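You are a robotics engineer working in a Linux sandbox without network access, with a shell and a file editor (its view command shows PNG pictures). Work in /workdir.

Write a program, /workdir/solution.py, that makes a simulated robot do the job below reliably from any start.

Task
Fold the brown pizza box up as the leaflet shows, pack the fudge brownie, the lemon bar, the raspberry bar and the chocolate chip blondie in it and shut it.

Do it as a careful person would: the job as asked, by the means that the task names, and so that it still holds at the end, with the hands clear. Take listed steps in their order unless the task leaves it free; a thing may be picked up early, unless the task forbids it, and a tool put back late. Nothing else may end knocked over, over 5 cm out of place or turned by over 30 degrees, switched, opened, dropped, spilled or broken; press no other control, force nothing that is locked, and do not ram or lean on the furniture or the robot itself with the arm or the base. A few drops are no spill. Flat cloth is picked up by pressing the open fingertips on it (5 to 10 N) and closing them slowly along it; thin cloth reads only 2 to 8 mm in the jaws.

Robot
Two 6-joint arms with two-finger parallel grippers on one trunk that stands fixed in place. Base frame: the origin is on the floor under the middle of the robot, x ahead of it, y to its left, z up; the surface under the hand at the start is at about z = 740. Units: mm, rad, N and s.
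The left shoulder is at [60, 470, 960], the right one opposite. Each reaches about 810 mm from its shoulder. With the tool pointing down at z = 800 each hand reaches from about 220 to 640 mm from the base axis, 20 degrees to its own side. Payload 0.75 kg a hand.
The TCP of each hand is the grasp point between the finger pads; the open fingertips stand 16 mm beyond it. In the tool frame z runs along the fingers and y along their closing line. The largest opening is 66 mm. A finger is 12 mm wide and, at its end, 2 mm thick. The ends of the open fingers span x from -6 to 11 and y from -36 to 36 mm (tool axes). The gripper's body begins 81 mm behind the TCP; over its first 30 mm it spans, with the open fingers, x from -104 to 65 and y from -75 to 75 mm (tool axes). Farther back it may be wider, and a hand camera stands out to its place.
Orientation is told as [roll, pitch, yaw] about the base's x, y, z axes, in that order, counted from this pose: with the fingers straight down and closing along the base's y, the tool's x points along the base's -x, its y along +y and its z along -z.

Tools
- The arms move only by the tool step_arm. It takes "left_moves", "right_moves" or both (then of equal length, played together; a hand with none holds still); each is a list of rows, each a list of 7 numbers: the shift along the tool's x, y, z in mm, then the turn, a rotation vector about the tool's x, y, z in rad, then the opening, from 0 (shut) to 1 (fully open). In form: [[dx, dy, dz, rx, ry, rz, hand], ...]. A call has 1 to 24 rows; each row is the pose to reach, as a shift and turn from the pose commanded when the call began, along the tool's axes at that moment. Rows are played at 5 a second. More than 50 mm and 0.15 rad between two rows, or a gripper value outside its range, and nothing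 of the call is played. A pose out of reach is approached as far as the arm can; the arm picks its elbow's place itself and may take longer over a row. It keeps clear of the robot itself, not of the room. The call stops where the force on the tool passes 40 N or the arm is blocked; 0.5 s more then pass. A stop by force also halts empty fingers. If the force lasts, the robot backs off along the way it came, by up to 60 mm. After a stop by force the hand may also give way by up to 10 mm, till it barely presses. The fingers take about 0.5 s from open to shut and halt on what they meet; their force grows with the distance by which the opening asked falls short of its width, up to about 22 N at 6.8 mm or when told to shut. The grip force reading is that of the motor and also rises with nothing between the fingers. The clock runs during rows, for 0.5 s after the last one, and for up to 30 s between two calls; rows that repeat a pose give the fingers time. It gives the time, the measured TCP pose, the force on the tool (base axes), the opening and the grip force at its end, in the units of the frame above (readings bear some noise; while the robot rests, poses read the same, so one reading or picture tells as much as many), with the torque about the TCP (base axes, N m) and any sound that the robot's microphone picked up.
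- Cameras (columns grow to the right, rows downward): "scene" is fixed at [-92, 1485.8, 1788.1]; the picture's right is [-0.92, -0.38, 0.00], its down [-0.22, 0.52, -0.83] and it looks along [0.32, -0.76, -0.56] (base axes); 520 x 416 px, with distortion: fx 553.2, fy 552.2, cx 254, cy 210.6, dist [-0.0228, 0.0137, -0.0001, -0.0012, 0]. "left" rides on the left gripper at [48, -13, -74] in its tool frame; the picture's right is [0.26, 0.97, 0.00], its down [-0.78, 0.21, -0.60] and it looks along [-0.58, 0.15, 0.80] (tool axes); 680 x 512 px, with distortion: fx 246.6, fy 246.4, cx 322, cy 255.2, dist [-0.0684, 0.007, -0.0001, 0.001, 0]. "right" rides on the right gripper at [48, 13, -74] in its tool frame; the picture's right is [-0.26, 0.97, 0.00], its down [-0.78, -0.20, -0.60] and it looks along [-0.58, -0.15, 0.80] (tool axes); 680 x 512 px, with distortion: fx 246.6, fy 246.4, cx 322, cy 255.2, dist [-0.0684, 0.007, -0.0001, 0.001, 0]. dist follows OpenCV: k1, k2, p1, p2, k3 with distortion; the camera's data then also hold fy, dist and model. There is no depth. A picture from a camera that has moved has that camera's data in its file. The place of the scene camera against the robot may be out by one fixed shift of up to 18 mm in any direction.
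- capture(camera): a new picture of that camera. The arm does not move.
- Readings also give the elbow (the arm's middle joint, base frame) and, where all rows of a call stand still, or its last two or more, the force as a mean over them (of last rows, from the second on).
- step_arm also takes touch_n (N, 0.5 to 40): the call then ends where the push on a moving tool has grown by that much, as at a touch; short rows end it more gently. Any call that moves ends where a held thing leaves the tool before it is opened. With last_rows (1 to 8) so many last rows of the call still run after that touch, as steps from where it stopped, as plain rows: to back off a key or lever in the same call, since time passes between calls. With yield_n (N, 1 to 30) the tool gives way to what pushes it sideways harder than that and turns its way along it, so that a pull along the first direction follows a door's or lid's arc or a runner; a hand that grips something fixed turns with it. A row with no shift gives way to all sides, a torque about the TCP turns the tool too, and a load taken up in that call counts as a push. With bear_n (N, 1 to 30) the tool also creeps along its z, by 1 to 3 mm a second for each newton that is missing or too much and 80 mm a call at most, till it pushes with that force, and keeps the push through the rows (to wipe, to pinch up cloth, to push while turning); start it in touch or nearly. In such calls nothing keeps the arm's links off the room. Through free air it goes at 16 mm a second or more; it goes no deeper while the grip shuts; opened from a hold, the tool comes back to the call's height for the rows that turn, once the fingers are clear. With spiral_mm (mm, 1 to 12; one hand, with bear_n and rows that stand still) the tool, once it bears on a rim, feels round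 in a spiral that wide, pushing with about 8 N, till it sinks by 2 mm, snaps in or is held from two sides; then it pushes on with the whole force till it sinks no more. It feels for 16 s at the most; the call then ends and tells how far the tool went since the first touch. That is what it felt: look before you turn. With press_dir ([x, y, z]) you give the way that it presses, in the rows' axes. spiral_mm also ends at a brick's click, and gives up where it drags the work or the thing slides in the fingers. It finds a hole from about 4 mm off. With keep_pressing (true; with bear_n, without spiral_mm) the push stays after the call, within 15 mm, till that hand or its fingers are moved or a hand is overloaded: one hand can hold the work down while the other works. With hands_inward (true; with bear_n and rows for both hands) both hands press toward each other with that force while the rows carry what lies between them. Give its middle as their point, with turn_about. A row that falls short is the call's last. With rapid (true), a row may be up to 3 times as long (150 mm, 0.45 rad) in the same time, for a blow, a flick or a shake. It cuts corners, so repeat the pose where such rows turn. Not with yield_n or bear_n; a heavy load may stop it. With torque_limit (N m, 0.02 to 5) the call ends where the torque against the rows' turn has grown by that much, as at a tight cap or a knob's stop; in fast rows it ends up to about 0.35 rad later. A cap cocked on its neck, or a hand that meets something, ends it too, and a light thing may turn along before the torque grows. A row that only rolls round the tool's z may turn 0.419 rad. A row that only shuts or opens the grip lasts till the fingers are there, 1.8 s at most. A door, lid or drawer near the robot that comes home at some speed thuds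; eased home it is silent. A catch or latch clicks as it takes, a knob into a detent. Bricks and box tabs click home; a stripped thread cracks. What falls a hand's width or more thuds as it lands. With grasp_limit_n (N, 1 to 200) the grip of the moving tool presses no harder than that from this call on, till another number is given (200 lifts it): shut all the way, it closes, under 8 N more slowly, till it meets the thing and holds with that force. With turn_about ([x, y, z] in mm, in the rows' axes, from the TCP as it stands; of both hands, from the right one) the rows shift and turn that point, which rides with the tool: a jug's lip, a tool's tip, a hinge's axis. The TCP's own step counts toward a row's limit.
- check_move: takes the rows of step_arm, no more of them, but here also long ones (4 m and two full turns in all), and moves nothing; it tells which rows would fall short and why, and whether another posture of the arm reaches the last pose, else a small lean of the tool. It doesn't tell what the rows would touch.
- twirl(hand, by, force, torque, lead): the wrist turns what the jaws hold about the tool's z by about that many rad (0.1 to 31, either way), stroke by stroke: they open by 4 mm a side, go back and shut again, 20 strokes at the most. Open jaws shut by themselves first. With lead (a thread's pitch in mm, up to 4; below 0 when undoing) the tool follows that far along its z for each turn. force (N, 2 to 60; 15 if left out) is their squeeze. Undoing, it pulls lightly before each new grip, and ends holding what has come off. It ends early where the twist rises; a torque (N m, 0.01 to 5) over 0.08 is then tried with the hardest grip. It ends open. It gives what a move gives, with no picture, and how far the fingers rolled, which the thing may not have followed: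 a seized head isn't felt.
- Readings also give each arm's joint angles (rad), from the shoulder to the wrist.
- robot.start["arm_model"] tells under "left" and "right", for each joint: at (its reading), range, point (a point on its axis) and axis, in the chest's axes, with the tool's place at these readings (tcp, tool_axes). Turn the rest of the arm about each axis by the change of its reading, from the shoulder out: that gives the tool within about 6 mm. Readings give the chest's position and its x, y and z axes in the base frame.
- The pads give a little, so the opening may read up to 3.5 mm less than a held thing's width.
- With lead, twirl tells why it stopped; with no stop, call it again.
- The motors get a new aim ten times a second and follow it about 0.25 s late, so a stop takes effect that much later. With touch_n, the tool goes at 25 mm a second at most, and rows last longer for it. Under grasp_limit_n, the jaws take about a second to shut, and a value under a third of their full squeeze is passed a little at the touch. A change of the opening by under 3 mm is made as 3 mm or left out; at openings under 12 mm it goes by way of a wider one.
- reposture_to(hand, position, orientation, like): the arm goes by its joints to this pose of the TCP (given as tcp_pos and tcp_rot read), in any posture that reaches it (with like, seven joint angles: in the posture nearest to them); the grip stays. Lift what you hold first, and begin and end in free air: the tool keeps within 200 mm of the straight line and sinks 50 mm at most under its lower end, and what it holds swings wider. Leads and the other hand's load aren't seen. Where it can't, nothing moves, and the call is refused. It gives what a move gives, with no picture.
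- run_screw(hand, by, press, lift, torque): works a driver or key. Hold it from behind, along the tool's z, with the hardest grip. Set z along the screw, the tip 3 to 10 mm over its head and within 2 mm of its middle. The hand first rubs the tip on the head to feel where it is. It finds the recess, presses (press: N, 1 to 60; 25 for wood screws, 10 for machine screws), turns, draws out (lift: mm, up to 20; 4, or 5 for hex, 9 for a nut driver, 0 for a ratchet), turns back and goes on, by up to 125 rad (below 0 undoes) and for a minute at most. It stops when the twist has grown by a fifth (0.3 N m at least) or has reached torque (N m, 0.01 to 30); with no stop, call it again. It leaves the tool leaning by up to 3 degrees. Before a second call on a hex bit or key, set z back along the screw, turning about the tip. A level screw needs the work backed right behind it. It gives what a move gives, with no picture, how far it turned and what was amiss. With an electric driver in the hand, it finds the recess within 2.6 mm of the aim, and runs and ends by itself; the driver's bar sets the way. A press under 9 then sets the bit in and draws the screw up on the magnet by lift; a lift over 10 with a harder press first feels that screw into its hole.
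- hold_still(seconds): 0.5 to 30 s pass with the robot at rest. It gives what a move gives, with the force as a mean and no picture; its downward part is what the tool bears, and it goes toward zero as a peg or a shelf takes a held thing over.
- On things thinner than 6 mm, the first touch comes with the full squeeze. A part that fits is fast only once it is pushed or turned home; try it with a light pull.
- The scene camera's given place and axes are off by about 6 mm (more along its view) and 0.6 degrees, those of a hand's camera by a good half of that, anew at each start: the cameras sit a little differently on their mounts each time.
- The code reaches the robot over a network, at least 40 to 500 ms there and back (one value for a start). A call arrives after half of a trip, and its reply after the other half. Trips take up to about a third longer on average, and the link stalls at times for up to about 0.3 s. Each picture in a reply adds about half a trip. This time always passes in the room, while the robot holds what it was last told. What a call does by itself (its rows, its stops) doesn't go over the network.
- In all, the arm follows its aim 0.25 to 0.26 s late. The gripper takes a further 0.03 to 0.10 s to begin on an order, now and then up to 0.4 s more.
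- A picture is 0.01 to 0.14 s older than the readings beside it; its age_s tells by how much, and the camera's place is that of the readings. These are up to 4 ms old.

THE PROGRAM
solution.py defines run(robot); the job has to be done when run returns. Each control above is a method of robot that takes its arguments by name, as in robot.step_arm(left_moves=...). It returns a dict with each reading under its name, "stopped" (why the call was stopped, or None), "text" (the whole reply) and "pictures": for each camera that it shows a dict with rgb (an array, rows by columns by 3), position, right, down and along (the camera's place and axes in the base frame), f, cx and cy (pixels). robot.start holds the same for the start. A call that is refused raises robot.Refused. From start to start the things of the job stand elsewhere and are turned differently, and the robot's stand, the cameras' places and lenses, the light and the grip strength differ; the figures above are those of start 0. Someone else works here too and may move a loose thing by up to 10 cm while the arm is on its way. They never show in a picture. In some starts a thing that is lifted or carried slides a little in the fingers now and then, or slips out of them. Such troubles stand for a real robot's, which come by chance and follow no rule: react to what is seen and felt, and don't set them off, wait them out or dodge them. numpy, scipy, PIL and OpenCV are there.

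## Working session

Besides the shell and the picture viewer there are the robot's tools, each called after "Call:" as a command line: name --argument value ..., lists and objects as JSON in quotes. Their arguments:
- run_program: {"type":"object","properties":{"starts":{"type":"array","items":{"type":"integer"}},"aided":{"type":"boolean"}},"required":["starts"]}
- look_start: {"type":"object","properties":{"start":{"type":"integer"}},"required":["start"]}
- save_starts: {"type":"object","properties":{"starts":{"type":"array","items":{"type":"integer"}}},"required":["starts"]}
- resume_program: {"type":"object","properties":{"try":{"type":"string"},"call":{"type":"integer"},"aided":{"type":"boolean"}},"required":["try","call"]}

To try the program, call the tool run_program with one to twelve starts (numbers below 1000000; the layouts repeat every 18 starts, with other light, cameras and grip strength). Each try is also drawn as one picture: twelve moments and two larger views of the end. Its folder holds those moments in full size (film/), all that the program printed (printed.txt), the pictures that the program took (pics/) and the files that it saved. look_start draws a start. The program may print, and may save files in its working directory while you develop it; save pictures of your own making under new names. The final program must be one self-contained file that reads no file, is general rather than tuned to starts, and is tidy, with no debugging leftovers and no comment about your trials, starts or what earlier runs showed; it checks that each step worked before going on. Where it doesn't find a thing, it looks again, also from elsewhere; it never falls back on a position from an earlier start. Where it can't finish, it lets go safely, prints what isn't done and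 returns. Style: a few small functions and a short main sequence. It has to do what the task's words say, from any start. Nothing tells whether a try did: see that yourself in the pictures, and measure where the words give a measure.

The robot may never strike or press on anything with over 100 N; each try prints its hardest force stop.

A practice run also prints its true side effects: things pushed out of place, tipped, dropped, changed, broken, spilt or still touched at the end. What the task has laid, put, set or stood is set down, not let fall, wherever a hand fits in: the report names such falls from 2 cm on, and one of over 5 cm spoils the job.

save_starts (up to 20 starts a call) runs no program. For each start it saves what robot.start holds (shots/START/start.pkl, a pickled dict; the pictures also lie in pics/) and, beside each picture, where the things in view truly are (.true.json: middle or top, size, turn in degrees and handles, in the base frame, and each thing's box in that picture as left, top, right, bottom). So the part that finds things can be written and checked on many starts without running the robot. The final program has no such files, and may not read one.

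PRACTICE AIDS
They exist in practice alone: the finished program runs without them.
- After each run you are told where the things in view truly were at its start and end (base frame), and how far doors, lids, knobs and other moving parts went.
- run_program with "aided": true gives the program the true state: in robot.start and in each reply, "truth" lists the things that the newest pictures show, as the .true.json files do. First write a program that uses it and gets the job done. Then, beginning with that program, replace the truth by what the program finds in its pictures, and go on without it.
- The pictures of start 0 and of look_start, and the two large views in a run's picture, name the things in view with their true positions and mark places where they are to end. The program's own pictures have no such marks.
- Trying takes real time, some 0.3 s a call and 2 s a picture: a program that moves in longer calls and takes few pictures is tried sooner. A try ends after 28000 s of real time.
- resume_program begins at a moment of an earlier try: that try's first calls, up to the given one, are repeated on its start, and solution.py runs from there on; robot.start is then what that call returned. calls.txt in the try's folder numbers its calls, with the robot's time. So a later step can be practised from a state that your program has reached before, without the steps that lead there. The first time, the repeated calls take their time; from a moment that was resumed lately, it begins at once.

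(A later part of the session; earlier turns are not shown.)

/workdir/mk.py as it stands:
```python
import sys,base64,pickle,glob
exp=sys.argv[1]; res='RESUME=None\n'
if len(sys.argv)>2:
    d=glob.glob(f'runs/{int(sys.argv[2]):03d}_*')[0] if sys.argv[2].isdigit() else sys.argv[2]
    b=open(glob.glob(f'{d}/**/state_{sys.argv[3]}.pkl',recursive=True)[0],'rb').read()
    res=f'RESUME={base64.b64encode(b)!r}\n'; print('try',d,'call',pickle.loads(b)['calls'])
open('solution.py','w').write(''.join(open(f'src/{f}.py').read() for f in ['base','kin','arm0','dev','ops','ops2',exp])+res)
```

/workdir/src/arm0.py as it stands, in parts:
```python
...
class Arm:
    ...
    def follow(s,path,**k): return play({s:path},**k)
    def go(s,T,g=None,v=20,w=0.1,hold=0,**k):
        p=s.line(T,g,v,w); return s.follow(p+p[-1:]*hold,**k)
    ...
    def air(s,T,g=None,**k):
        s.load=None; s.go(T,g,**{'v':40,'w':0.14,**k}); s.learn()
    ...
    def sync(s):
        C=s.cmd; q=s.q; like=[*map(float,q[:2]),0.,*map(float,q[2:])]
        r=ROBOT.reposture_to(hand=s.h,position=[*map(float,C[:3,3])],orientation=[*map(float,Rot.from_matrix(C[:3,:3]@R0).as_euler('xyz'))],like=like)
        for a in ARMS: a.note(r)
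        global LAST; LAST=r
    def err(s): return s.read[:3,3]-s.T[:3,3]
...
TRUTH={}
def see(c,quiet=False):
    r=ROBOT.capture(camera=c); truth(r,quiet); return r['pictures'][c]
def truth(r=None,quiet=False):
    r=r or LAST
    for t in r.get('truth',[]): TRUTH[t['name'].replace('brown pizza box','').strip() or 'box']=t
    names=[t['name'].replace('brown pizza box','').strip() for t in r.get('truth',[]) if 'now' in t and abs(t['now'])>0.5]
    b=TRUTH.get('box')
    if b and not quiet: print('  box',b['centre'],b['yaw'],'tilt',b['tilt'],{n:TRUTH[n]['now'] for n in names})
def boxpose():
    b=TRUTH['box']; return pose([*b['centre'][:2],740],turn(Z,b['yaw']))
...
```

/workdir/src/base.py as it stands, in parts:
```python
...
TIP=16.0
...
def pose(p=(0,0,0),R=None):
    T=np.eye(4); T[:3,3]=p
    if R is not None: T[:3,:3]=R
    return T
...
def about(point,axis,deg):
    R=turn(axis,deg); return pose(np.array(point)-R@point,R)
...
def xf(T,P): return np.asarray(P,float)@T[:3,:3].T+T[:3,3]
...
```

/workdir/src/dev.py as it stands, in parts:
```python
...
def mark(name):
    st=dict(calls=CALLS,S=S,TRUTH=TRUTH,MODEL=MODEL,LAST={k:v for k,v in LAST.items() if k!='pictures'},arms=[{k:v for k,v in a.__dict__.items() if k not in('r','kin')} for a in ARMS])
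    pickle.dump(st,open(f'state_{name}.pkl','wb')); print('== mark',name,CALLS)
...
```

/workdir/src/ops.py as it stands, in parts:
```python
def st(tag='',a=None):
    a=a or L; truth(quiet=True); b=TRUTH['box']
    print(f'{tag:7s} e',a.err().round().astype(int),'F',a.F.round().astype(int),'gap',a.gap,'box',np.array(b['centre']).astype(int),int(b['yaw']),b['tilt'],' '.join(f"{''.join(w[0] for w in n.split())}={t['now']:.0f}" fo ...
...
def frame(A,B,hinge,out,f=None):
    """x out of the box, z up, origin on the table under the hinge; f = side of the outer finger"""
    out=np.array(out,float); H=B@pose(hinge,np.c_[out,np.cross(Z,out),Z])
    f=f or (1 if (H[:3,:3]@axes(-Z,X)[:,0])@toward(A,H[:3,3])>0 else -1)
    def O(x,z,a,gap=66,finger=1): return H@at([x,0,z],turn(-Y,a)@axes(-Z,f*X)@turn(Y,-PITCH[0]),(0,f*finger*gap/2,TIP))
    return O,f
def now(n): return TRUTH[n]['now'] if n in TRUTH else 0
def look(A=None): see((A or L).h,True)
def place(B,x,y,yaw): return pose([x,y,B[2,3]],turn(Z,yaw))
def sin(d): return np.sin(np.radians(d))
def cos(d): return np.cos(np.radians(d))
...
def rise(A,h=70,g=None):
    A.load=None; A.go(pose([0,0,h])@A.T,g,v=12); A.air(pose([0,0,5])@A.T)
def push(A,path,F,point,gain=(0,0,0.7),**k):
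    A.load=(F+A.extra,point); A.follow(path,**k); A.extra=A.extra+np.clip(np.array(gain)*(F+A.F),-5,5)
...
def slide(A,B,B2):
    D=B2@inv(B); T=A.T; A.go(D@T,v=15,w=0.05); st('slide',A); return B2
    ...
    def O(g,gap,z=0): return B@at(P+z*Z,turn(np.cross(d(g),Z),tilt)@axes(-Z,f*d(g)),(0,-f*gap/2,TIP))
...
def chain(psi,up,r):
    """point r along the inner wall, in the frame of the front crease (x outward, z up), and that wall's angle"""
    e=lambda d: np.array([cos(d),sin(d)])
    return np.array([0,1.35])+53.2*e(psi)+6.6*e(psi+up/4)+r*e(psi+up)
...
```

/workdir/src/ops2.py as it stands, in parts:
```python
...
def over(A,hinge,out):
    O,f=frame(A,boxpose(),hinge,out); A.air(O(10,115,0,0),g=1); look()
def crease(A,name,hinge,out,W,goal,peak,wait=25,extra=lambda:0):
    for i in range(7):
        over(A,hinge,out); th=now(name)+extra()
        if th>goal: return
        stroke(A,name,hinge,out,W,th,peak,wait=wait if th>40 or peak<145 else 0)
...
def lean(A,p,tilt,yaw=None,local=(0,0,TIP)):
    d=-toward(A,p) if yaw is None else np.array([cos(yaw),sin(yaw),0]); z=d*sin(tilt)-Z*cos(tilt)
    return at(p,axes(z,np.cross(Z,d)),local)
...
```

```bash
cd /workdir
cat > src/e9.py <<'E'
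def main():
    look(); B=boxpose(); P=lambda y,z: lean(R,xf(B,[-58+0.4*y,-94+y,z]),70,yaw=TRUTH["box"]["yaw"]+68,local=(11,0,TIP))
    R.air(P(-60,170),g=0); R.sync(); R.air(P(-20,90)); R.air(P(15,72),v=12); st('near',R)
    L.load=None; L.go(L.T,g=0,hold=3,grasp_limit_n=5); st('light'); L.q=L.qr.copy(); L.go(L.T,hold=1); st('light')
    R.go(P(15,56),v=3); R.extra=np.zeros(3); st('touch',R)
    for N in (10,18,24,28,31,34,36,38):
        for i in range(2): push(R,[(P(15,55),0)]*3,-N*Z,(15,0,0))
        st(f'N{N}',R)
        if now('wall top')>84 or LAST['stopped']: break
    ROBOT.hold_still(seconds=10); see('scene',True); look(); st('hold',R); mark('pr')
    R.load=None; R.go(P(15,75),v=4); R.air(P(-60,170)); st('R off',R); st('L')
    L.load=None; L.go(L.T,g=1,hold=2,grasp_limit_n=200); st('open'); rise(L,90); look(); st('free')
E
python mk.py e9 59 sq2
```

```text
try runs/059_start0 call 689
```

Call:
resume_program --try "runs/059_start0" --call 689 --aided true

```text
start 0: the program ran to its end; ended at 1571 s after 29 calls; force stops 1, the hardest at 48 N; side effects: shoe basket was pushed out of place; picture: runs/065_start0/film.png
truly, at the start (base frame, mm): brown pizza box middle [458.0, 199.0, 741.0], turned 17.0 degrees; fudge brownie middle [595.0, -283.0, 754.0], turned 74.0 degrees; brown pizza box inside top [457.0, 201.0, 743.0], turned 17.0 degrees; lemon bar middle [619.0, -213.0, 754.0], turned 72.0 degrees; raspberry bar middle [491.0, -247.0, 754.0], turned 70.0 degrees; chocolate chip blondie middle [515.0, -177.0, 754.0], turned 68.0 degrees; brown pizza box left front ear middle [380.0, 48.0, 741.0], turned to -0.0 degrees (shut 90.0, open 0.0); brown pizza box left side middle [345.0, 165.0, 741.0], turned to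 0.0 degrees (shut 90.0, open 0.0); brown pizza box front wall middle [493.0, 81.0, 741.0], turned to -0.0 degrees (shut 90.0, open 0.0); brown pizza box left back ear middle [309.0, 282.0, 741.0], turned to 0.0 degrees (shut 90.0, open 0.0); brown pizza box wall top middle [502.0, 52.0, 741.0], turned to -0.0 degrees (shut 90.0, open 0.0); brown pizza box inner wall middle [510.0, 24.0, 741.0], turned to -0.0 degrees (shut 90.0, open 0.0); air vent middle [360.0, -395.0, 751.0], turned -90.0 degrees; bottle collar middle [450.0, -395.0, 752.0], turned -90.0 degrees; small baking sheet middle [555.0, -230.0, 746.0], turned 71.0 degrees; brown pizza box back wall middle [422.0, 317.0, 741.0], turned to -0.0 degrees (shut 90.0, open 0.0)
truly, at the end (base frame, mm): brown pizza box middle [416.0, 239.0, 742.0], turned -6.0 degrees; brown pizza box inside top [416.0, 240.0, 743.0], turned -6.0 degrees; lemon bar middle [619.0, -213.0, 754.0], turned 72.0 degrees; raspberry bar middle [491.0, -247.0, 754.0], turned 70.0 degrees; brown pizza box inner wall middle [406.0, 135.0, 794.0], turned to 86.6 degrees (shut 90.0, open 0.0); brown pizza box left front ear middle [345.0, 150.0, 769.0], turned to 86.4 degrees (shut 90.0, open 0.0); brown pizza box wall top middle [404.0, 110.0, 787.0], turned to 32.6 degrees (shut 90.0, open 0.0); brown pizza box front wall middle [405.0, 126.0, 762.0], turned to 51.7 degrees (shut 90.0, open 0.0); brown pizza box right front ear middle [469.0, 139.0, 768.0], turned to 87.1 degrees (shut 90.0, open 0.0); brown pizza box left side middle [325.0, 248.0, 768.0], turned to 88.8 degrees (shut 90.0, open 0.0); brown pizza box right side middle [507.0, 230.0, 768.0], turned to 89.7 degrees (shut 90.0, open 0.0); brown pizza box right back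 ear middle [488.0, 330.0, 768.0], turned to 81.4 degrees (shut 90.0, open 0.0); brown pizza box left back ear middle [362.0, 348.0, 769.0], turned to 68.7 degrees (shut 90.0, open 0.0); brown pizza box back wall middle [428.0, 361.0, 742.0], turned to -0.0 degrees (shut 90.0, open 0.0); brown pizza box lid middle [440.0, 479.0, 741.0], turned to 0.0 degrees (shut 90.0, open 0.0); box leaflet middle [777.0, 148.0, 873.0], turned -90.0 degrees
truly, parts that move: brown pizza box left front ear turns from 90 (shut) to 0 (open) degrees: -0 at the start, -0 to 86.4 on the way, 86.4 at the end; brown pizza box left side turns from 90 (shut) to 0 (open) degrees: 0 at the start, 0 to 90.9 on the way, 88.8 at the end; brown pizza box front wall turns from 90 (shut) to 0 (open) degrees: -0 at the start, -0 to 90.5 on the way, 51.7 at the end; brown pizza box left back ear turns from 90 (shut) to 0 (open) degrees: 0 at the start, 0 to 68.8 on the way, 68.7 at the end; brown pizza box wall top turns from 90 (shut) to 0 (open) degrees: -0 at the start, -0 to 64.9 on the way, 32.6 at the end; brown pizza box inner wall turns from 90 (shut) to 0 (open) degrees: -0 at the start, -0 to 119.3 on the way, 86.6 at the end; brown pizza box back wall turns from 90 (shut) to 0 (open) degrees: -0 at the start, -0 to -0 on the way, -0 at the end; brown pizza box right side turns from 90 (shut) to 0 (open) degrees: 90.9 at the start, 89.7 to 90.9 on the way, 89.7 at the end
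near    e [0 0 0] F [-7 -5  4] gap 0.0 box [415 237 741] -8 0 lfe=90 ls=91 fw=90 lbe=69 wt=60 iw=119 rs=91 rbe=81 rfe=90
light   e [ 2 -3  0] F [1 1 2] gap 8.4 box [415 238 742] -8 0 lfe=90 ls=91 fw=90 lbe=69 wt=60 iw=119 rs=91 rbe=81 rfe=90
light   e [ 2 -1  0] F [0 3 7] gap 8.8 box [417 237 742] -7 0 lfe=90 ls=91 fw=90 lbe=69 wt=60 iw=119 rs=91 rbe=81 rfe=90
touch   e [-6  9 18] F [-10  -3  12] gap 0.0 box [418 237 741] -7 0 lfe=90 ls=91 fw=90 lbe=69 wt=60 iw=119 rs=91 rbe=81 rfe=90
N10     e [-6  9 18] F [-10   0  16] gap 0.0 box [418 237 741] -7 0 lfe=90 ls=91 fw=90 lbe=69 wt=60 iw=119 rs=91 rbe=81 rfe=90
N18     e [-6  9 17] F [-10  -2  18] gap 0.0 box [418 237 741] -7 0 lfe=90 ls=91 fw=90 lbe=69 wt=60 iw=119 rs=91 rbe=81 rfe=90
N24     e [-7  9 15] F [-8  2 24] gap 0.0 box [418 237 741] -7 0 lfe=90 ls=91 fw=90 lbe=69 wt=60 iw=119 rs=91 rbe=81 rfe=90
N28     e [-8  9 13] F [-9  4 28] gap 0.0 box [418 237 741] -7 0 lfe=90 ls=91 fw=90 lbe=69 wt=60 iw=119 rs=91 rbe=81 rfe=90
N31     e [-9  9  9] F [-9  6 31] gap 0.0 box [418 237 741] -7 0 lfe=90 ls=91 fw=90 lbe=69 wt=60 iw=119 rs=91 rbe=81 rfe=90
   ! ['stopped in row 3 (right hand): the force on the tool passed its limit at 48 N (the readings are from after the stop); the commanded pose is now the measured one']
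N34     e [0 0 0] F [0 0 3] gap 0.0 box [420 237 742] -7 0 lfe=90 ls=91 fw=90 lbe=69 wt=65 iw=115 rs=91 rbe=81 rfe=90
hold    e [0 0 0] F [0 0 3] gap 0.0 box [420 237 742] -7 0 lfe=90 ls=91 fw=90 lbe=69 wt=65 iw=115 rs=91 rbe=81 rfe=90
== mark pr 712
   ! ['stopped in row 4 (right hand): the arm was blocked; the commanded pose is now the measured one']
R off   e [0 0 0] F [-2 -2  1] gap 0.0 box [418 236 742] -5 0 lfe=90 ls=91 fw=90 lbe=69 wt=61 iw=119 rs=91 rbe=81 rfe=90
L       e [ 7 -2  1] F [-1  1  0] gap 8.9 box [418 236 742] -5 0 lfe=90 ls=91 fw=90 lbe=69 wt=61 iw=119 rs=91 rbe=81 rfe=90
open    e [ 7 -2  1] F [-1  0  0] gap 66.0 box [417 233 742] -5 0 lfe=90 ls=89 fw=57 lbe=69 wt=33 iw=87 rs=90 rbe=81 rfe=90
free    e [0 0 0] F [ 0  1 -3] gap 66.0 box [416 239 742] -6 0 lfe=86 ls=89 fw=52 lbe=69 wt=33 iw=87 rs=90 rbe=81 rfe=90
```

```bash
cd /workdir; cat tools.py; ls runs/064_start0/pics runs/065_start0/pics; python - <<'E'
from PIL import Image
import glob
f=sorted(glob.glob('runs/064_start0/pics/*left.png'))[-1]; a=Image.open(f)
g=sorted(glob.glob('runs/065_start0/pics/*left.png'))[-2]; b=Image.open(g); print(f,g)
c=Image.open(sorted(glob.glob('runs/065_start0/pics/*scene.png'))[-1]).crop((200,130,360,290)).resize((512,512),Image.LANCZOS)
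W=Image.new('RGB',(1360+512,512)); W.paste(a,(0,0)); W.paste(b,(680,0)); W.paste(c,(1360,0)); W.save('v/a.png')
E
```

```text
import numpy as np, json, cv2
from PIL import Image
from scipy.spatial.transform import Rotation as Rot
def load(p):
    d=json.load(open(p+'.json')); d={k:(np.array(v) if isinstance(v,list) else v) for k,v in d.items()}
    d['rgb']=np.array(Image.open(p+'.png').convert('RGB')); return d
def camT(pic):
    T=np.eye(4); R=np.c_[pic['right'],pic['down'],pic['along']]; u,_,vt=np.linalg.svd(R); T[:3,:3]=u@vt; T[:3,3]=pic['position']; return T
def proj(pic,T,P):
    Q=(np.asarray(P,float)-T[:3,3])@T[:3,:3]
    x=Q[...,0]/Q[...,2]; y=Q[...,1]/Q[...,2]; k1,k2,p1,p2,k3=pic['dist']; r2=x*x+y*y
    s=1+k1*r2+k2*r2*r2
    return np.stack([pic['f']*(x*s+2*p1*x*y+p2*(r2+2*x*x))+pic['cx'],pic['fy']*(y*s+p1*(r2+2*y*y)+2*p2*x*y)+pic['cy']],-1)
def boxT(x,y,yaw,z=740):
    T=np.eye(4); T[:3,:3]=Rot.from_euler('z',yaw,degrees=True).as_matrix(); T[:3,3]=[x,y,z]; return T
def rect(pic,T,xr=(-170,170),yr=(-240,410),z=3,s=2):
    X,Y=np.meshgrid(np.arange(xr[0]*s,xr[1]*s)/s,np.arange(yr[0]*s,yr[1]*s)/s,indexing='ij')
    uv=proj(pic,T,np.stack([X,Y,np.full_like(X,z)],-1)).astype(np.float32)
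    return cv2.remap(pic['rgb'],uv[...,0],uv[...,1],cv2.INTER_CUBIC)
def sheet(files,out='v/a.png',cols=2,scale=1.0):
    ims=[Image.open(f).convert('RGB') if isinstance(f,str) else Image.fromarray(f) for f in files]
    w=int(max(i.size[0] for i in ims)*scale); h=int(max(i.size[1] for i in ims)*scale)
    W=Image.new('RGB',(w*cols,h*((len(ims)+cols-1)//cols)))
    for j,i in enumerate(ims): W.paste(i.resize((int(i.size[0]*scale),int(i.size[1]*scale)),Image.LANCZOS),(w*(j%cols),h*(j//cols)))
    W.save(out)
runs/064_start0/pics:
333_left.json
333_left.png

runs/065_start0/pics:
753_left.json
753_left.png
754_left.json
754_left.png
775_scene.json
775_scene.png
776_left.json
776_left.png
782_left.json
782_left.png
runs/064_start0/pics/333_left.png runs/065_start0/pics/776_left.png
```

View /workdir/v/a.png

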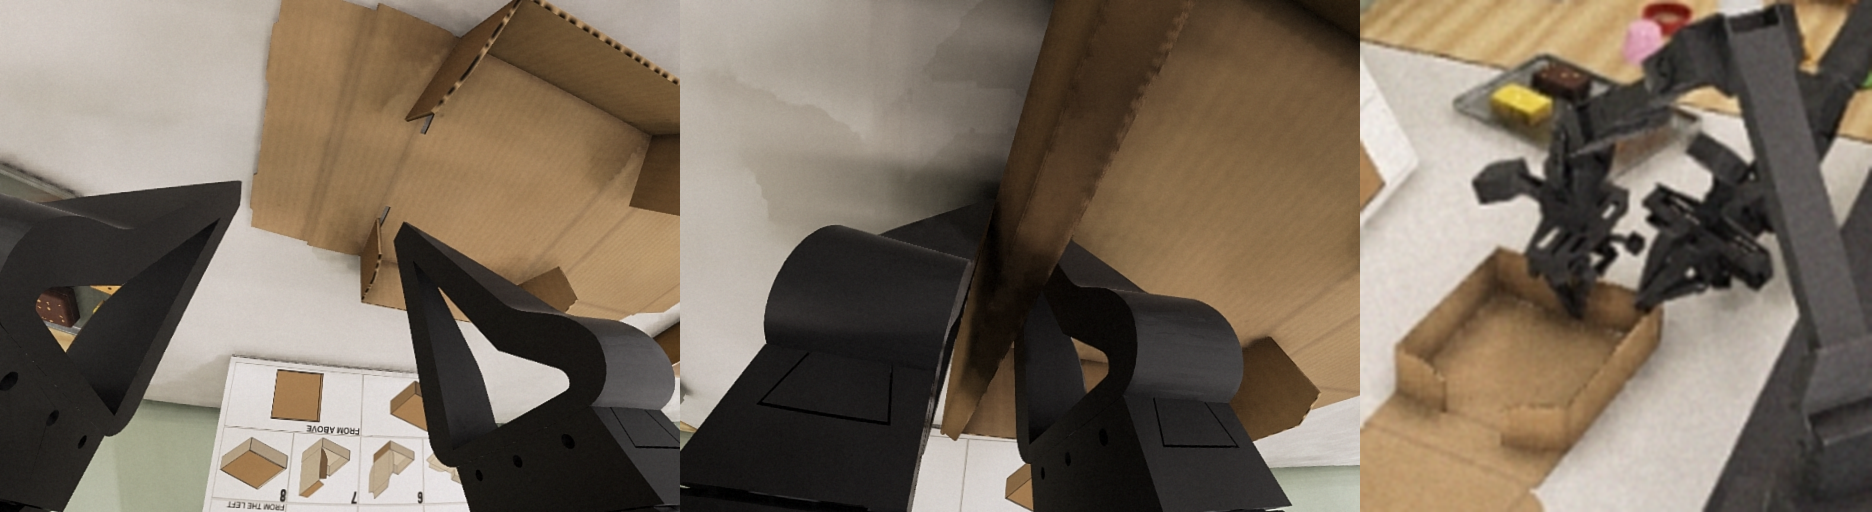

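```bash
cd /workdir; cat > src/e9.py <<'E'
def ang(tag): truth(quiet=True); f,t,i=now('front wall'),now('wall top'),now('inner wall'); p=chain(f,t+i,55); p=np.array([0,1.35])+53.2*np.array([cos(f),sin(f)])+6.6*np.array([cos(f+t),sin(f+t)])+55*np.array([cos(f+t+i),sin(f+t+i)]); print(tag,f,t,i,'tab',p.round(2).tolist(),'gap',L.gap,'R',R.err(),R.F,'L',L.F,now('left front ear'),now('right front ear'))
def main():
    look(); B=boxpose(); P=lambda y,z: lean(R,xf(B,[-68+0.8*y,-94+y,z]),65,yaw=TRUTH["box"]["yaw"]+52,local=(11,0,TIP))
    R.air(P(-50,170),g=0); R.sync(); R.air(P(-20,90)); R.air(P(12,72),v=12); st('near',R)
    L.load=None; L.go(L.T,g=0,hold=3,grasp_limit_n=12); L.q=L.qr.copy(); L.go(L.T,hold=1); ang('light')
    R.go(P(12,56),v=3); R.extra=np.zeros(3); ang('touch')
    for gap in (12,11,10,9,8):
        push(R,[(P(12,55),0)]*3,-8*Z,(15,0,0)); L.go(L.T,g=16/66,hold=1); L.go(L.T,g=gap/66,hold=2); ang(f'gap{gap}')
        for N in (20,28,32,34,35):
            push(R,[(P(12,55),0)]*3,-N*Z,(15,0,0))
            if N>30: ang(f' N{N}')
            if now('wall top')>84 or LAST['stopped']: break
        if now('wall top')>72 or LAST['stopped']: break
    ROBOT.hold_still(seconds=10); look(); ang('hold'); mark('pr')
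    R.load=None; R.go(P(12,75),v=4); R.air(P(-50,170)); ang('R off')
    L.load=None; L.go(L.T,g=1,hold=2,grasp_limit_n=200); ang('open'); rise(L,90); look(); st('free')
E
python mk.py e9 59 sq2
```

```text
try runs/059_start0 call 689
```

Call:
resume_program --try "runs/059_start0" --call 689 --aided true

```text
start 0: the program ran to its end; ended at 1585 s after 38 calls; force stops 0; side effects: shoe basket was pushed out of place; picture: runs/066_start0/film.png
truly, at the start (base frame, mm): brown pizza box middle [458.0, 199.0, 741.0], turned 17.0 degrees; fudge brownie middle [595.0, -283.0, 754.0], turned 74.0 degrees; brown pizza box inside top [457.0, 201.0, 743.0], turned 17.0 degrees; lemon bar middle [619.0, -213.0, 754.0], turned 72.0 degrees; raspberry bar middle [491.0, -247.0, 754.0], turned 70.0 degrees; chocolate chip blondie middle [515.0, -177.0, 754.0], turned 68.0 degrees; brown pizza box left front ear middle [380.0, 48.0, 741.0], turned to -0.0 degrees (shut 90.0, open 0.0); brown pizza box left side middle [345.0, 165.0, 741.0], turned to 0.0 degrees (shut 90.0, open 0.0); brown pizza box front wall middle [493.0, 81.0, 741.0], turned to -0.0 degrees (shut 90.0, open 0.0); brown pizza box left back ear middle [309.0, 282.0, 741.0], turned to 0.0 degrees (shut 90.0, open 0.0); brown pizza box wall top middle [502.0, 52.0, 741.0], turned to -0.0 degrees (shut 90.0, open 0.0); brown pizza box inner wall middle [510.0, 24.0, 741.0], turned to -0.0 degrees (shut 90.0, open 0.0); air vent middle [360.0, -395.0, 751.0], turned -90.0 degrees; bottle collar middle [450.0, -395.0, 752.0], turned -90.0 degrees; small baking sheet middle [555.0, -230.0, 746.0], turned 71.0 degrees; brown pizza box back wall middle [422.0, 317.0, 741.0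], turned to -0.0 degrees (shut 90.0, open 0.0)
truly, at the end (base frame, mm): brown pizza box middle [416.0, 235.0, 742.0], turned -3.0 degrees; fudge brownie middle [595.0, -283.0, 754.0], turned 74.0 degrees; brown pizza box inside top [416.0, 237.0, 743.0], turned -3.0 degrees; lemon bar middle [619.0, -213.0, 754.0], turned 72.0 degrees; raspberry bar middle [491.0, -247.0, 754.0], turned 70.0 degrees; brown pizza box wall top middle [411.0, 141.0, 794.0], turned to 93.2 degrees (shut 90.0, open 0.0); brown pizza box front wall middle [411.0, 138.0, 768.0], turned to 89.5 degrees (shut 90.0, open 0.0); brown pizza box inner wall middle [411.0, 145.0, 768.0], turned to 86.0 degrees (shut 90.0, open 0.0); brown pizza box left side middle [325.0, 239.0, 768.0], turned to 90.7 degrees (shut 90.0, open 0.0); brown pizza box right side middle [507.0, 231.0, 768.0], turned to 90.8 degrees (shut 90.0, open 0.0); brown pizza box left back ear middle [357.0, 342.0, 768.0], turned to 68.7 degrees (shut 90.0, open 0.0); brown pizza box right back ear middle [482.0, 329.0, 768.0], turned to 81.3 degrees (shut 90.0, open 0.0); brown pizza box back wall middle [422.0, 358.0, 741.0], turned to -0.0 degrees (shut 90.0, open 0.0); brown pizza box lid middle [427.0, 476.0, 741.0], turned to 0.0 degrees (shut 90.0, open 0.0); brown pizza box left lid wing middle [319.0, 485.0, 742.0], turned to 0.1 degrees (shut 90.0, open 0.0); box leaflet middle [777.0, 148.0, 873.0], turned -90.0 degrees
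truly, parts that move: brown pizza box left front ear turns from 90 (shut) to 0 (open) degrees: -0 at the start, -0 to -0 on the way, -0 at the end; brown pizza box left side turns from 90 (shut) to 0 (open) degrees: 0 at the start, 0 to 90.9 on the way, 90.7 at the end; brown pizza box front wall turns from 90 (shut) to 0 (open) degrees: -0 at the start, -0 to 90.5 on the way, 89.5 at the end; brown pizza box left back ear turns from 90 (shut) to 0 (open) degrees: 0 at the start, 0 to 68.8 on the way, 68.7 at the end; brown pizza box wall top turns from 90 (shut) to 0 (open) degrees: -0 at the start, -0 to 95 on the way, 93.2 at the end; brown pizza box inner wall turns from 90 (shut) to 0 (open) degrees: -0 at the start, -0 to 119.3 on the way, 86 at the end; brown pizza box back wall turns from 90 (shut) to 0 (open) degrees: -0 at the start, -2.3 to 0.1 on the way, -0 at the end; brown pizza box right side turns from 90 (shut) to 0 (open) degrees: 90.9 at the start, 90.8 to 90.9 on the way, 90.8 at the end
near    e [0 0 0] F [-5 -4  4] gap 0.0 box [413 236 742] -7 0 lfe=90 ls=91 fw=90 lbe=69 wt=60 iw=119 rs=91 rbe=81 rfe=90
light 90.5 60.5 119.1 tab [-6.14, 2.75] gap 8.4 R [ 1.5  0.3 -0.2] [-3.3 -3.8  3. ] L [-1.7  3.2  6.1] 90.0 90.0
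touch 90.5 60.4 119.1 tab [-6.23, 2.76] gap 8.6 R [-2.5  6.4 13. ] [-4.9 -0.3  8. ] L [-0.8  2.6  4.1] 90.0 90.0
gap12 90.2 59.4 117.0 tab [-9.14, 2.99] gap 12.0 R [-4.1  3.3 -5.1] [-5.   0.8  9.8] L [1.8 0.2 1.1] 90.0 90.0
 N32 89.7 69.9 107.0 tab [-9.17, 1.95] gap 12.2 R [-4.7  3.3 -6.6] [-4.2  1.3 36.3] L [ 1.8 -0.6 -0.3] 90.0 90.0
 N34 89.7 69.9 107.0 tab [-9.17, 1.95] gap 12.2 R [-4.6  3.4 -6.6] [-4.3  1.2 35.2] L [0.9 0.3 0.1] 90.0 90.0
 N35 89.7 69.9 107.0 tab [-9.17, 1.95] gap 12.2 R [-4.5  3.5 -6.6] [-5.6  1.8 35.6] L [ 0.6 -0.3 -0.1] 90.0 90.0
gap11 90.2 66.4 113.5 tab [-6.15, 2.17] gap 9.2 R [-1.7  2.2 -5.7] [-3.7  1.4  5.9] L [ 1.3 -1.6  0.4] 90.0 90.0
 N32 90.0 70.3 109.8 tab [-6.12, 1.77] gap 8.5 R [-2.2  0.3 -6.7] [-0.1  8.2 32.7] L [ 2.4 -2.6 -2.7] 90.0 90.0
 N34 90.0 70.8 109.4 tab [-6.04, 1.72] gap 8.5 R [-2.4  0.8 -6.9] [ 0.  11.1 34.7] L [ 1.8 -2.7 -1.6] 90.0 90.0
 N35 89.9 71.7 108.4 tab [-6.17, 1.63] gap 8.5 R [-2.6  0.6 -7. ] [ 0.1  7.9 35.7] L [ 2.3 -3.  -1.9] 90.0 90.0
gap10 90.0 67.7 111.4 tab [-6.97, 2.06] gap 10.3 R [-0.6 -0.9 -5.6] [-1.3  4.4  3.8] L [ 0.6 -0.3 -0.7] 90.0 90.0
   ! ['heard: click, click']
 N32 89.5 91.2 89.2 tab [-6.23, -0.53] gap 10.1 R [-1.5 -0.5 -8.7] [ 0.1  7.2 30. ] L [ 1.4 -2.7 -0.7] 90.0 90.0
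hold 89.5 91.2 89.2 tab [-6.23, -0.53] gap 10.1 R [-1.5 -0.5 -8.7] [ 0.1  7.2 30. ] L [ 1.4 -2.7 -0.7] 90.0 90.0
== mark pr 721
R off 89.6 94.9 85.6 tab [-6.11, -0.97] gap 10.0 R [ 0.  0. -0.] [ 1.7  3.8 -1.9] L [0.9 0.3 0.1] 90.0 90.0
open 89.5 93.2 86.0 tab [-7.38, -0.75] gap 66.0 R [-0.4 -1.5 -0.4] [ 0.5  3.7 -3.1] L [-1.2 -0.2  0. ] 90.0 90.0
free    e [0 0 0] F [ 0  1 -3] gap 66.0 box [416 235 742] -3 0 lfe=90 ls=91 fw=90 lbe=69 wt=93 iw=86 rs=91 rbe=81 rfe=90
```

```bash
cd /workdir
cat >> src/ops2.py <<'E'
def carry(A,to):
    hinge=[20,-93.2,0]; over(A,hinge,-Y); B=boxpose(); O,f=frame(A,B,hinge,-Y)
    A.air(O(0,70,0,0),g=40/66); A.air(O(0,28,0,0),v=12); A.go(A.T,g=0,hold=4,grasp_limit_n=10)
    slide(A,B,place(B,*to)); A.go(A.T,g=0.5,hold=1); rise(A,70)
def lidpt(beta,theta,rho,off=0,x=0):
    p=beta+theta; return np.array([x,96.7+53*cos(beta)+rho*cos(p)+off*sin(p),1.35+53*sin(beta)+rho*sin(p)-off*cos(p)])
def pin_front(N=12):
    B=boxpose(); P=lambda y,z: lean(R,xf(B,[-40+0.5*y,-93+y,z]),62,yaw=TRUTH["box"]["yaw"]+65,local=(11,0,TIP))
    R.air(P(-50,170),g=0); R.sync(); R.air(P(12,72),v=20); R.go(P(12,54),v=3); R.extra=np.zeros(3)
    for i in range(2): push(R,[(P(12,52),0)]*3,-N*Z,(15,0,0))
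    st('pin',R); return P
def lift_lid(A,top=50):
    over(A,[-85.6,270,0],-X); B=boxpose(); O,f=frame(A,B,[-85.6,270,0],-X)
    A.air(O(0,70,0,0),g=40/66); A.sync(); A.air(O(0,22,0,0),v=12); A.go(A.T,g=0,hold=5,grasp_limit_n=8); T=A.T
    def at_angle(b): return pose(xf(B,lidpt(b,0,120,-29))-xf(B,lidpt(0,0,120,-29)))@T
    H=lambda b: about(xf(at_angle(b),(0,0,8)),B[:3,0],b*0.5)@at_angle(b)
    for a,b in ((0,20),(20,35),(35,top),(top,22)):
        A.follow([(H(u),0) for u in np.linspace(a,b,8)[1:]]); st(f'lift{b}')
    A.go(A.T,g=0.5,hold=1); rise(A,70); st('free')
def finger(A,B,beta,theta,rho=100,extra=0):
    p=beta+theta; off=np.interp(p,[15,60,90,135,180],[34,26,13.5,9.5,9.8])+extra
    return lean(A,xf(B,lidpt(beta,theta,rho,off,-60)),50,yaw=TRUTH['box']['yaw'])
def sweep(A,B,keys,**k):
    for k0,k1 in zip(keys,keys[1:]):
        n=int(np.abs(np.subtract(k1,k0)[:2]).max()/3)+3
        A.follow([(finger(A,B,*u),0) for u in np.linspace(k0,k1,n)[1:]],**k); st(str(k1[:2]))
E
cat > src/e9.py <<'E'
def main():
    global HOME
    HOME=np.array([485.,150]); carry(L,(485,150,0))
    crease(L,'right lid wing',[85.6,255,0],X,45.2,84,152); mark('w1')
    crease(L,'left lid wing',[-85.6,255,0],-X,45.2,84,152); mark('w2')
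    crease(L,'lid flap',[0,331.8,0],Y,45.8,86,158); mark('w3')
E
sed -i 's/^def main():/def main():\n    pass/' /dev/null; grep -n "mark" runs/066_start0/printed.txt; tail -2 runs/066_start0/calls.txt; python - <<'E'
import pickle,glob
print(glob.glob('/workdir/runs/066_start0/**/*.pkl',recursive=True))
E
```

```text
16:== mark pr 721
726 1585.0 s step_arm
727 1585.2 s capture
['/workdir/runs/066_start0/state_pr.pkl']sed: couldn't edit /dev/null: not a regular file
```

```bash
cd /workdir; cat > src/e9.py <<'E'
def main():
    global HOME
    R.load=None; R.go(pose([0,0,20])@R.T,v=4); R.air(pose([-30,-200,150])@R.T)
    L.load=None; L.go(L.T,g=0.5,hold=2,grasp_limit_n=200); rise(L,90)
    HOME=np.array([485.,150]); carry(L,(485,150,0)); mark('c')
    crease(L,'right lid wing',[85.6,255,0],X,45.2,84,152); mark('w1')
    crease(L,'left lid wing',[-85.6,255,0],-X,45.2,84,152); mark('w2')
    crease(L,'lid flap',[0,331.8,0],Y,45.8,86,158); mark('w3')
E
python mk.py e9 66 pr
```

```text
try runs/066_start0 call 721
```

Call:
resume_program --try "runs/066_start0" --call 721 --aided true

```text
start 0: the program crashed; ended at 1594 s after 10 calls; force stops 0; side effects: shoe basket was pushed out of place; bake box front is still touched; bake box inner is still touched; picture: runs/067_start0/film.png
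truly, at the start (base frame, mm): brown pizza box middle [458.0, 199.0, 741.0], turned 17.0 degrees; fudge brownie middle [595.0, -283.0, 754.0], turned 74.0 degrees; brown pizza box inside top [457.0, 201.0, 743.0], turned 17.0 degrees; lemon bar middle [619.0, -213.0, 754.0], turned 72.0 degrees; raspberry bar middle [491.0, -247.0, 754.0], turned 70.0 degrees; chocolate chip blondie middle [515.0, -177.0, 754.0], turned 68.0 degrees; brown pizza box left front ear middle [380.0, 48.0, 741.0], turned to -0.0 degrees (shut 90.0, open 0.0); brown pizza box left side middle [345.0, 165.0, 741.0], turned to 0.0 degrees (shut 90.0, open 0.0); brown pizza box front wall middle [493.0, 81.0, 741.0], turned to -0.0 degrees (shut 90.0, open 0.0); brown pizza box left back ear middle [309.0, 282.0, 741.0], turned to 0.0 degrees (shut 90.0, open 0.0); brown pizza box wall top middle [502.0, 52.0, 741.0], turned to -0.0 degrees (shut 90.0, open 0.0); brown pizza box inner wall middle [510.0, 24.0, 741.0], turned to -0.0 degrees (shut 90.0, open 0.0); air vent middle [360.0, -395.0, 751.0], turned -90.0 degrees; bottle collar middle [450.0, -395.0, 752.0], turned -90.0 degrees; small baking sheet middle [555.0, -230.0, 746.0], turned 71.0 degrees; brown pizza box back wall middle [422.0, 317.0, 741.0], turned to -0.0 degrees (shut 90.0, open 0.0)
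truly, at the end (base frame, mm): brown pizza box middle [416.0, 236.0, 742.0], turned -3.0 degrees; fudge brownie middle [595.0, -283.0, 754.0], turned 74.0 degrees; brown pizza box inside top [416.0, 237.0, 743.0], turned -3.0 degrees; lemon bar middle [619.0, -213.0, 754.0], turned 72.0 degrees; raspberry bar middle [491.0, -247.0, 754.0], turned 70.0 degrees; chocolate chip blondie middle [515.0, -177.0, 754.0], turned 68.0 degrees; brown pizza box wall top middle [411.0, 142.0, 794.0], turned to 93.2 degrees (shut 90.0, open 0.0); brown pizza box front wall middle [410.0, 139.0, 768.0], turned to 89.6 degrees (shut 90.0, open 0.0); brown pizza box inner wall middle [411.0, 146.0, 768.0], turned to 87.3 degrees (shut 90.0, open 0.0); brown pizza box right side middle [507.0, 231.0, 768.0], turned to 90.8 degrees (shut 90.0, open 0.0); brown pizza box left side middle [325.0, 241.0, 768.0], turned to 90.7 degrees (shut 90.0, open 0.0); brown pizza box right back ear middle [483.0, 330.0, 768.0], turned to 81.3 degrees (shut 90.0, open 0.0); brown pizza box left back ear middle [357.0, 343.0, 768.0], turned to 68.7 degrees (shut 90.0, open 0.0); brown pizza box back wall middle [422.0, 359.0, 741.0], turned to -0.0 degrees (shut 90.0, open 0.0); brown pizza box lid middle [429.0, 477.0, 741.0], turned to 0.0 degrees (shut 90.0, open 0.0); box leaflet middle [777.0, 148.0, 873.0], turned -90.0 degrees
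truly, parts that move: brown pizza box left front ear turns from 90 (shut) to 0 (open) degrees: -0 at the start, -0 to -0 on the way, -0 at the end; brown pizza box left side turns from 90 (shut) to 0 (open) degrees: 0 at the start, 0 to 90.9 on the way, 90.7 at the end; brown pizza box front wall turns from 90 (shut) to 0 (open) degrees: -0 at the start, -0 to 90.5 on the way, 89.6 at the end; brown pizza box left back ear turns from 90 (shut) to 0 (open) degrees: 0 at the start, 0 to 68.8 on the way, 68.7 at the end; brown pizza box wall top turns from 90 (shut) to 0 (open) degrees: -0 at the start, -0 to 95 on the way, 93.2 at the end; brown pizza box inner wall turns from 90 (shut) to 0 (open) degrees: -0 at the start, -0 to 119.3 on the way, 87.3 at the end; brown pizza box back wall turns from 90 (shut) to 0 (open) degrees: -0 at the start, -2.3 to 0.3 on the way, -0 at the end; brown pizza box right side turns from 90 (shut) to 0 (open) degrees: 90.9 at the start, 90.8 to 90.9 on the way, 90.8 at the end
Traceback (most recent call last):
  File "solution.py", line 158, in run
    main()
    ~~~~^^
  File "solution.py", line 420, in main
    HOME=np.array([485.,150]); carry(L,(485,150,0)); mark('c')
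                               ~~~~~^^^^^^^^^^^^^^^
  File "solution.py", line 393, in carry
    slide(A,B,place(B,*to)); A.go(A.T,g=0.5,hold=1); rise(A,70)
    ~~~~~^^^^^^^^^^^^^^^^^^
  File "solution.py", line 214, in slide
    D=B2@inv(B); T=A.T; A.go(D@T,v=15,w=0.05); st('slide',A); return B2
                        ~~~~^^^^^^^^^^^^^^^^^
  File "solution.py", line 93, in go
    p=s.line(T,g,v,w); return s.follow(p+p[-1:]*hold,**k)
                              ~~~~~~~~^^^^^^^^^^^^^^^^^^^
  File "solution.py", line 91, in follow
    def follow(s,path,**k): return play({s:path},**k)
                                   ~~~~^^^^^^^^^^^^^^
  File "solution.py", line 107, in play
    A={a:a.aims(p) for a,p in paths.items()}; n=max(map(len,A.values()))
         ~~~~~~^^^
  File "solution.py", line 83, in aims
    if e>0.5: raise RuntimeError(f'{s.h} unreachable {T[:3,3]} {e} {q}')
              ^^^^^^^^^^^^^^^^^^^^^^^^^^^^^^^^^^^^^^^^^^^^^^^^^^^^^^^^^^
RuntimeError: left unreachable [506.4  56.8 783.4] 117.27902622985768 [ 0.7  1.2  0.  -0.   1.8  0.7]
```

```bash
cd /workdir; python - <<'E'
s=open('src/ops2.py').read()
s=s.replace("hinge=[20,-93.2,0]; over(A,hinge,-Y); B=boxpose(); O,f=frame(A,B,hinge,-Y)","hinge=[-91.4,20,0]; over(A,hinge,-X); B=boxpose(); O,f=frame(A,B,hinge,-X)")
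open('src/ops2.py','w').write(s)
E
python mk.py e9 66 pr
```

```text
try runs/066_start0 call 721
```

Call:
resume_program --try "runs/066_start0" --call 721 --aided true

```text
start 0: the program ran to its end; ended at 2045 s after 253 calls; force stops 0; side effects: shoe basket was pushed out of place; picture: runs/068_start0/film.png
truly, at the start (base frame, mm): brown pizza box middle [458.0, 199.0, 741.0], turned 17.0 degrees; fudge brownie middle [595.0, -283.0, 754.0], turned 74.0 degrees; brown pizza box inside top [457.0, 201.0, 743.0], turned 17.0 degrees; lemon bar middle [619.0, -213.0, 754.0], turned 72.0 degrees; raspberry bar middle [491.0, -247.0, 754.0], turned 70.0 degrees; chocolate chip blondie middle [515.0, -177.0, 754.0], turned 68.0 degrees; brown pizza box left front ear middle [380.0, 48.0, 741.0], turned to -0.0 degrees (shut 90.0, open 0.0); brown pizza box left side middle [345.0, 165.0, 741.0], turned to 0.0 degrees (shut 90.0, open 0.0); brown pizza box front wall middle [493.0, 81.0, 741.0], turned to -0.0 degrees (shut 90.0, open 0.0); brown pizza box left back ear middle [309.0, 282.0, 741.0], turned to 0.0 degrees (shut 90.0, open 0.0); brown pizza box wall top middle [502.0, 52.0, 741.0], turned to -0.0 degrees (shut 90.0, open 0.0); brown pizza box inner wall middle [510.0, 24.0, 741.0], turned to -0.0 degrees (shut 90.0, open 0.0); air vent middle [360.0, -395.0, 751.0], turned -90.0 degrees; bottle collar middle [450.0, -395.0, 752.0], turned -90.0 degrees; small baking sheet middle [555.0, -230.0, 746.0], turned 71.0 degrees; brown pizza box back wall middle [422.0, 317.0, 741.0], turned to -0.0 degrees (shut 90.0, open 0.0)
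truly, at the end (base frame, mm): brown pizza box middle [488.0, 149.0, 742.0], turned -6.0 degrees; fudge brownie middle [595.0, -283.0, 754.0], turned 74.0 degrees; brown pizza box inside top [489.0, 150.0, 743.0], turned -6.0 degrees; lemon bar middle [619.0, -213.0, 754.0], turned 72.0 degrees; brown pizza box lid flap middle [523.0, 477.0, 763.0], turned to 95.9 degrees (shut 90.0, open 0.0); brown pizza box lid middle [514.0, 388.0, 741.0], turned to 0.0 degrees (shut 90.0, open 0.0); brown pizza box left lid wing middle [429.0, 401.0, 762.0], turned to 91.8 degrees (shut 90.0, open 0.0); brown pizza box right lid wing middle [601.0, 383.0, 762.0], turned to 90.1 degrees (shut 90.0, open 0.0); brown pizza box back wall middle [502.0, 271.0, 742.0], turned to -0.0 degrees (shut 90.0, open 0.0); brown pizza box left back ear middle [436.0, 259.0, 768.0], turned to 68.6 degrees (shut 90.0, open 0.0); shoe basket middle [510.0, 727.0, 762.0], turned -97.0 degrees; brown pizza box wall top middle [479.0, 56.0, 794.0], turned to 92.9 degrees (shut 90.0, open 0.0); brown pizza box right back ear middle [561.0, 239.0, 768.0], turned to 81.2 degrees (shut 90.0, open 0.0); baby shoe middle [315.0, 638.0, 761.0], turned -87.0 degrees; brown pizza box front wall middle [478.0, 52.0, 768.0], turned to 89.5 degrees (shut 90.0, open 0.0); brown pizza box inner wall middle [479.0, 59.0, 768.0], turned to 86.3 degrees (shut 90.0, open 0.0)
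truly, parts that move: brown pizza box left front ear turns from 90 (shut) to 0 (open) degrees: -0 at the start, -0 to 89.6 on the way, 89.6 at the end; brown pizza box left side turns from 90 (shut) to 0 (open) degrees: 0 at the start, 0 to 90.7 on the way, 90.7 at the end; brown pizza box front wall turns from 90 (shut) to 0 (open) degrees: -0 at the start, -0 to 89.6 on the way, 89.5 at the end; brown pizza box left back ear turns from 90 (shut) to 0 (open) degrees: 0 at the start, 0 to 68.7 on the way, 68.6 at the end; brown pizza box wall top turns from 90 (shut) to 0 (open) degrees: -0 at the start, -0 to 95 on the way, 92.9 at the end; brown pizza box inner wall turns from 90 (shut) to 0 (open) degrees: -0 at the start, -0 to 86.3 on the way, 86.3 at the end; brown pizza box back wall turns from 90 (shut) to 0 (open) degrees: -0 at the start, -3.7 to 0.2 on the way, -0 at the end; brown pizza box right side turns from 90 (shut) to 0 (open) degrees: 90.8 at the start, 90.8 to 90.8 on the way, 90.8 at the end
: row 5 (row 5: the arm can't take that pose from this posture; short by 5.0 mm and 0.035 rad)"]
  stroke b23 a-2:29,g57,F13/22 a12:53,g52,F15/27 a24:83,g39,F11/25 a37:103,g30,F2/14 a41:120,g20,F6/18 a46:152,g9,F8/21 a25:93,g38,F4/8
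rest    e [0 0 0] F [ 0  0 -3] gap 66.0 box [477 148 742] -2 0 lfe=90 ls=91 fw=90 lbe=69 wt=93 iw=86 rs=91 rbe=81 rfe=90 rlw=76
   ! ["left hand out of reach, approached as far as the arm can: row 5 (row 5: the arm can't take that pose from this posture; short by 6.0 mm and 0.052 rad)"]
  stroke b42 a32:103,g48,F0/22 a36:122,g36,F2/18 a40:149,g21,F4/18 a25:109,g45,F1/9
rest    e [0 0 0] F [ 0  0 -3] gap 65.7 box [477 149 742] -1 0 lfe=90 ls=91 fw=90 lbe=69 wt=93 iw=86 rs=91 rbe=81 rfe=90 rlw=90
== mark w1 808
  stroke b12 a-2:0,g57,F14/29 a12:17,g56,F13/24 a24:9,g44,F4/20 a37:9,g31,F4/25 a41:9,g17,F5/23 a46:9,g6,F8/24 a25:9,g65,F-5/12
rest    e [0 0 0] F [-1  1 -2] gap 66.0 box [491 151 742] 0 0 lfe=90 ls=91 fw=90 lbe=69 wt=93 iw=86 rs=91 llw=9 rbe=81 rfe=90 rlw=90
  stroke b12 a-2:10,g53,F14/29 a12:27,g52,F14/27 a24:41,g50,F14/27 a36:56,g48,F15/26 a46:67,g46,F14/27 a46:33,g53,F-3/8
rest    e [0 0 0] F [-1  0 -3] gap 54.9 box [489 154 800] 0 12 lfe=90 ls=91 fw=90 lbe=69 wt=93 iw=86 bw=-4 rs=91 llw=33 rbe=81 rfe=90 rlw=90 l=-7
  stroke b24 a-2:33,g46,F5/25 a37:79,g37,F10/28 a41:106,g22,F9/22 a46:126,g9,F8/22 a25:67,g65,F-5/10
rest    e [0 0 0] F [-1  0 -2] gap 66.0 box [485 151 742] -6 0 lfe=90 ls=91 fw=90 lbe=69 wt=93 iw=86 rs=91 llw=67 rbe=81 rfe=90 rlw=90
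  stroke b42 a32:100,g52,F6/18 a36:124,g36,F9/19 a40:154,g19,F10/21 a25:92,g65,F-6/9
rest    e [0 0 0] F [-1  1 -3] gap 65.7 box [488 151 742] -6 0 lfe=90 ls=91 fw=90 lbe=69 wt=93 iw=86 rs=91 llw=92 rbe=81 rfe=90 rlw=90
== mark w2 906
  stroke b12 a-3:1,g56,F9/27 a12:19,g55,F11/24 a24:34,g54,F10/26 a36:49,g52,F11/24 a46:61,g49,F11/27 a46:29,g55,F1/8
rest    e [0 0 0] F [-1  1 -2] gap 57.2 box [487 151 742] -6 0 lfe=90 ls=91 fw=90 lbe=69 wt=93 iw=86 rs=91 llw=92 rbe=81 rfe=90 rlw=90 lf=28
  stroke b22 a-3:29,g58,F8/28 a12:68,g44,F9/20 a37:103,g33,F6/21 a41:122,g21,F7/22 a46:154,g8,F8/22 a25:81,g65,F1/9
rest    e [0 0 0] F [ 0  0 -3] gap 66.0 box [487 149 742] -6 0 lfe=90 ls=91 fw=90 lbe=69 wt=93 iw=86 rs=91 llw=92 rbe=81 rfe=90 rlw=90 lf=81
  stroke b43 a32:110,g45,F0/19 a36:132,g33,F1/20 a40:159,g16,F0/18 a25:96,g64,F1/9
rest    e [0 0 0] F [ 0  0 -3] gap 65.7 box [488 149 742] -6 0 lfe=90 ls=91 fw=90 lbe=69 wt=93 iw=86 rs=91 llw=92 rbe=81 rfe=90 rlw=90 lf=96
== mark w3 974
```

```bash
cd /workdir
cat > src/e9.py <<'E'
def main():
    look(); pin_front(); lift_lid(L); mark('l1')
    b=now('back wall'); B=boxpose()
    T=finger(L,B,b,0,extra=4); L.air(pose([-70,0,120])@T,g=0,grasp_limit_n=200); L.sync(); L.air(pose([-70,0,0])@T,v=20); L.air(T,v=10); st('under')
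    sweep(L,B,[(b,0,100,4),(45,0,100,0),(70,0,100,0),(90,3,100,0),(90,30,100,0),(88,55,100,0)]); mark('l2'); see('scene',True)
    sweep(L,B,[(88,55,100,0),(82,70,100,0),(82,80,100,0),(82,87,100,0)]); see('scene',True); see('right',True); mark('l3')
E
python mk.py e9 68 w3
```

```text
try runs/068_start0 call 974
```

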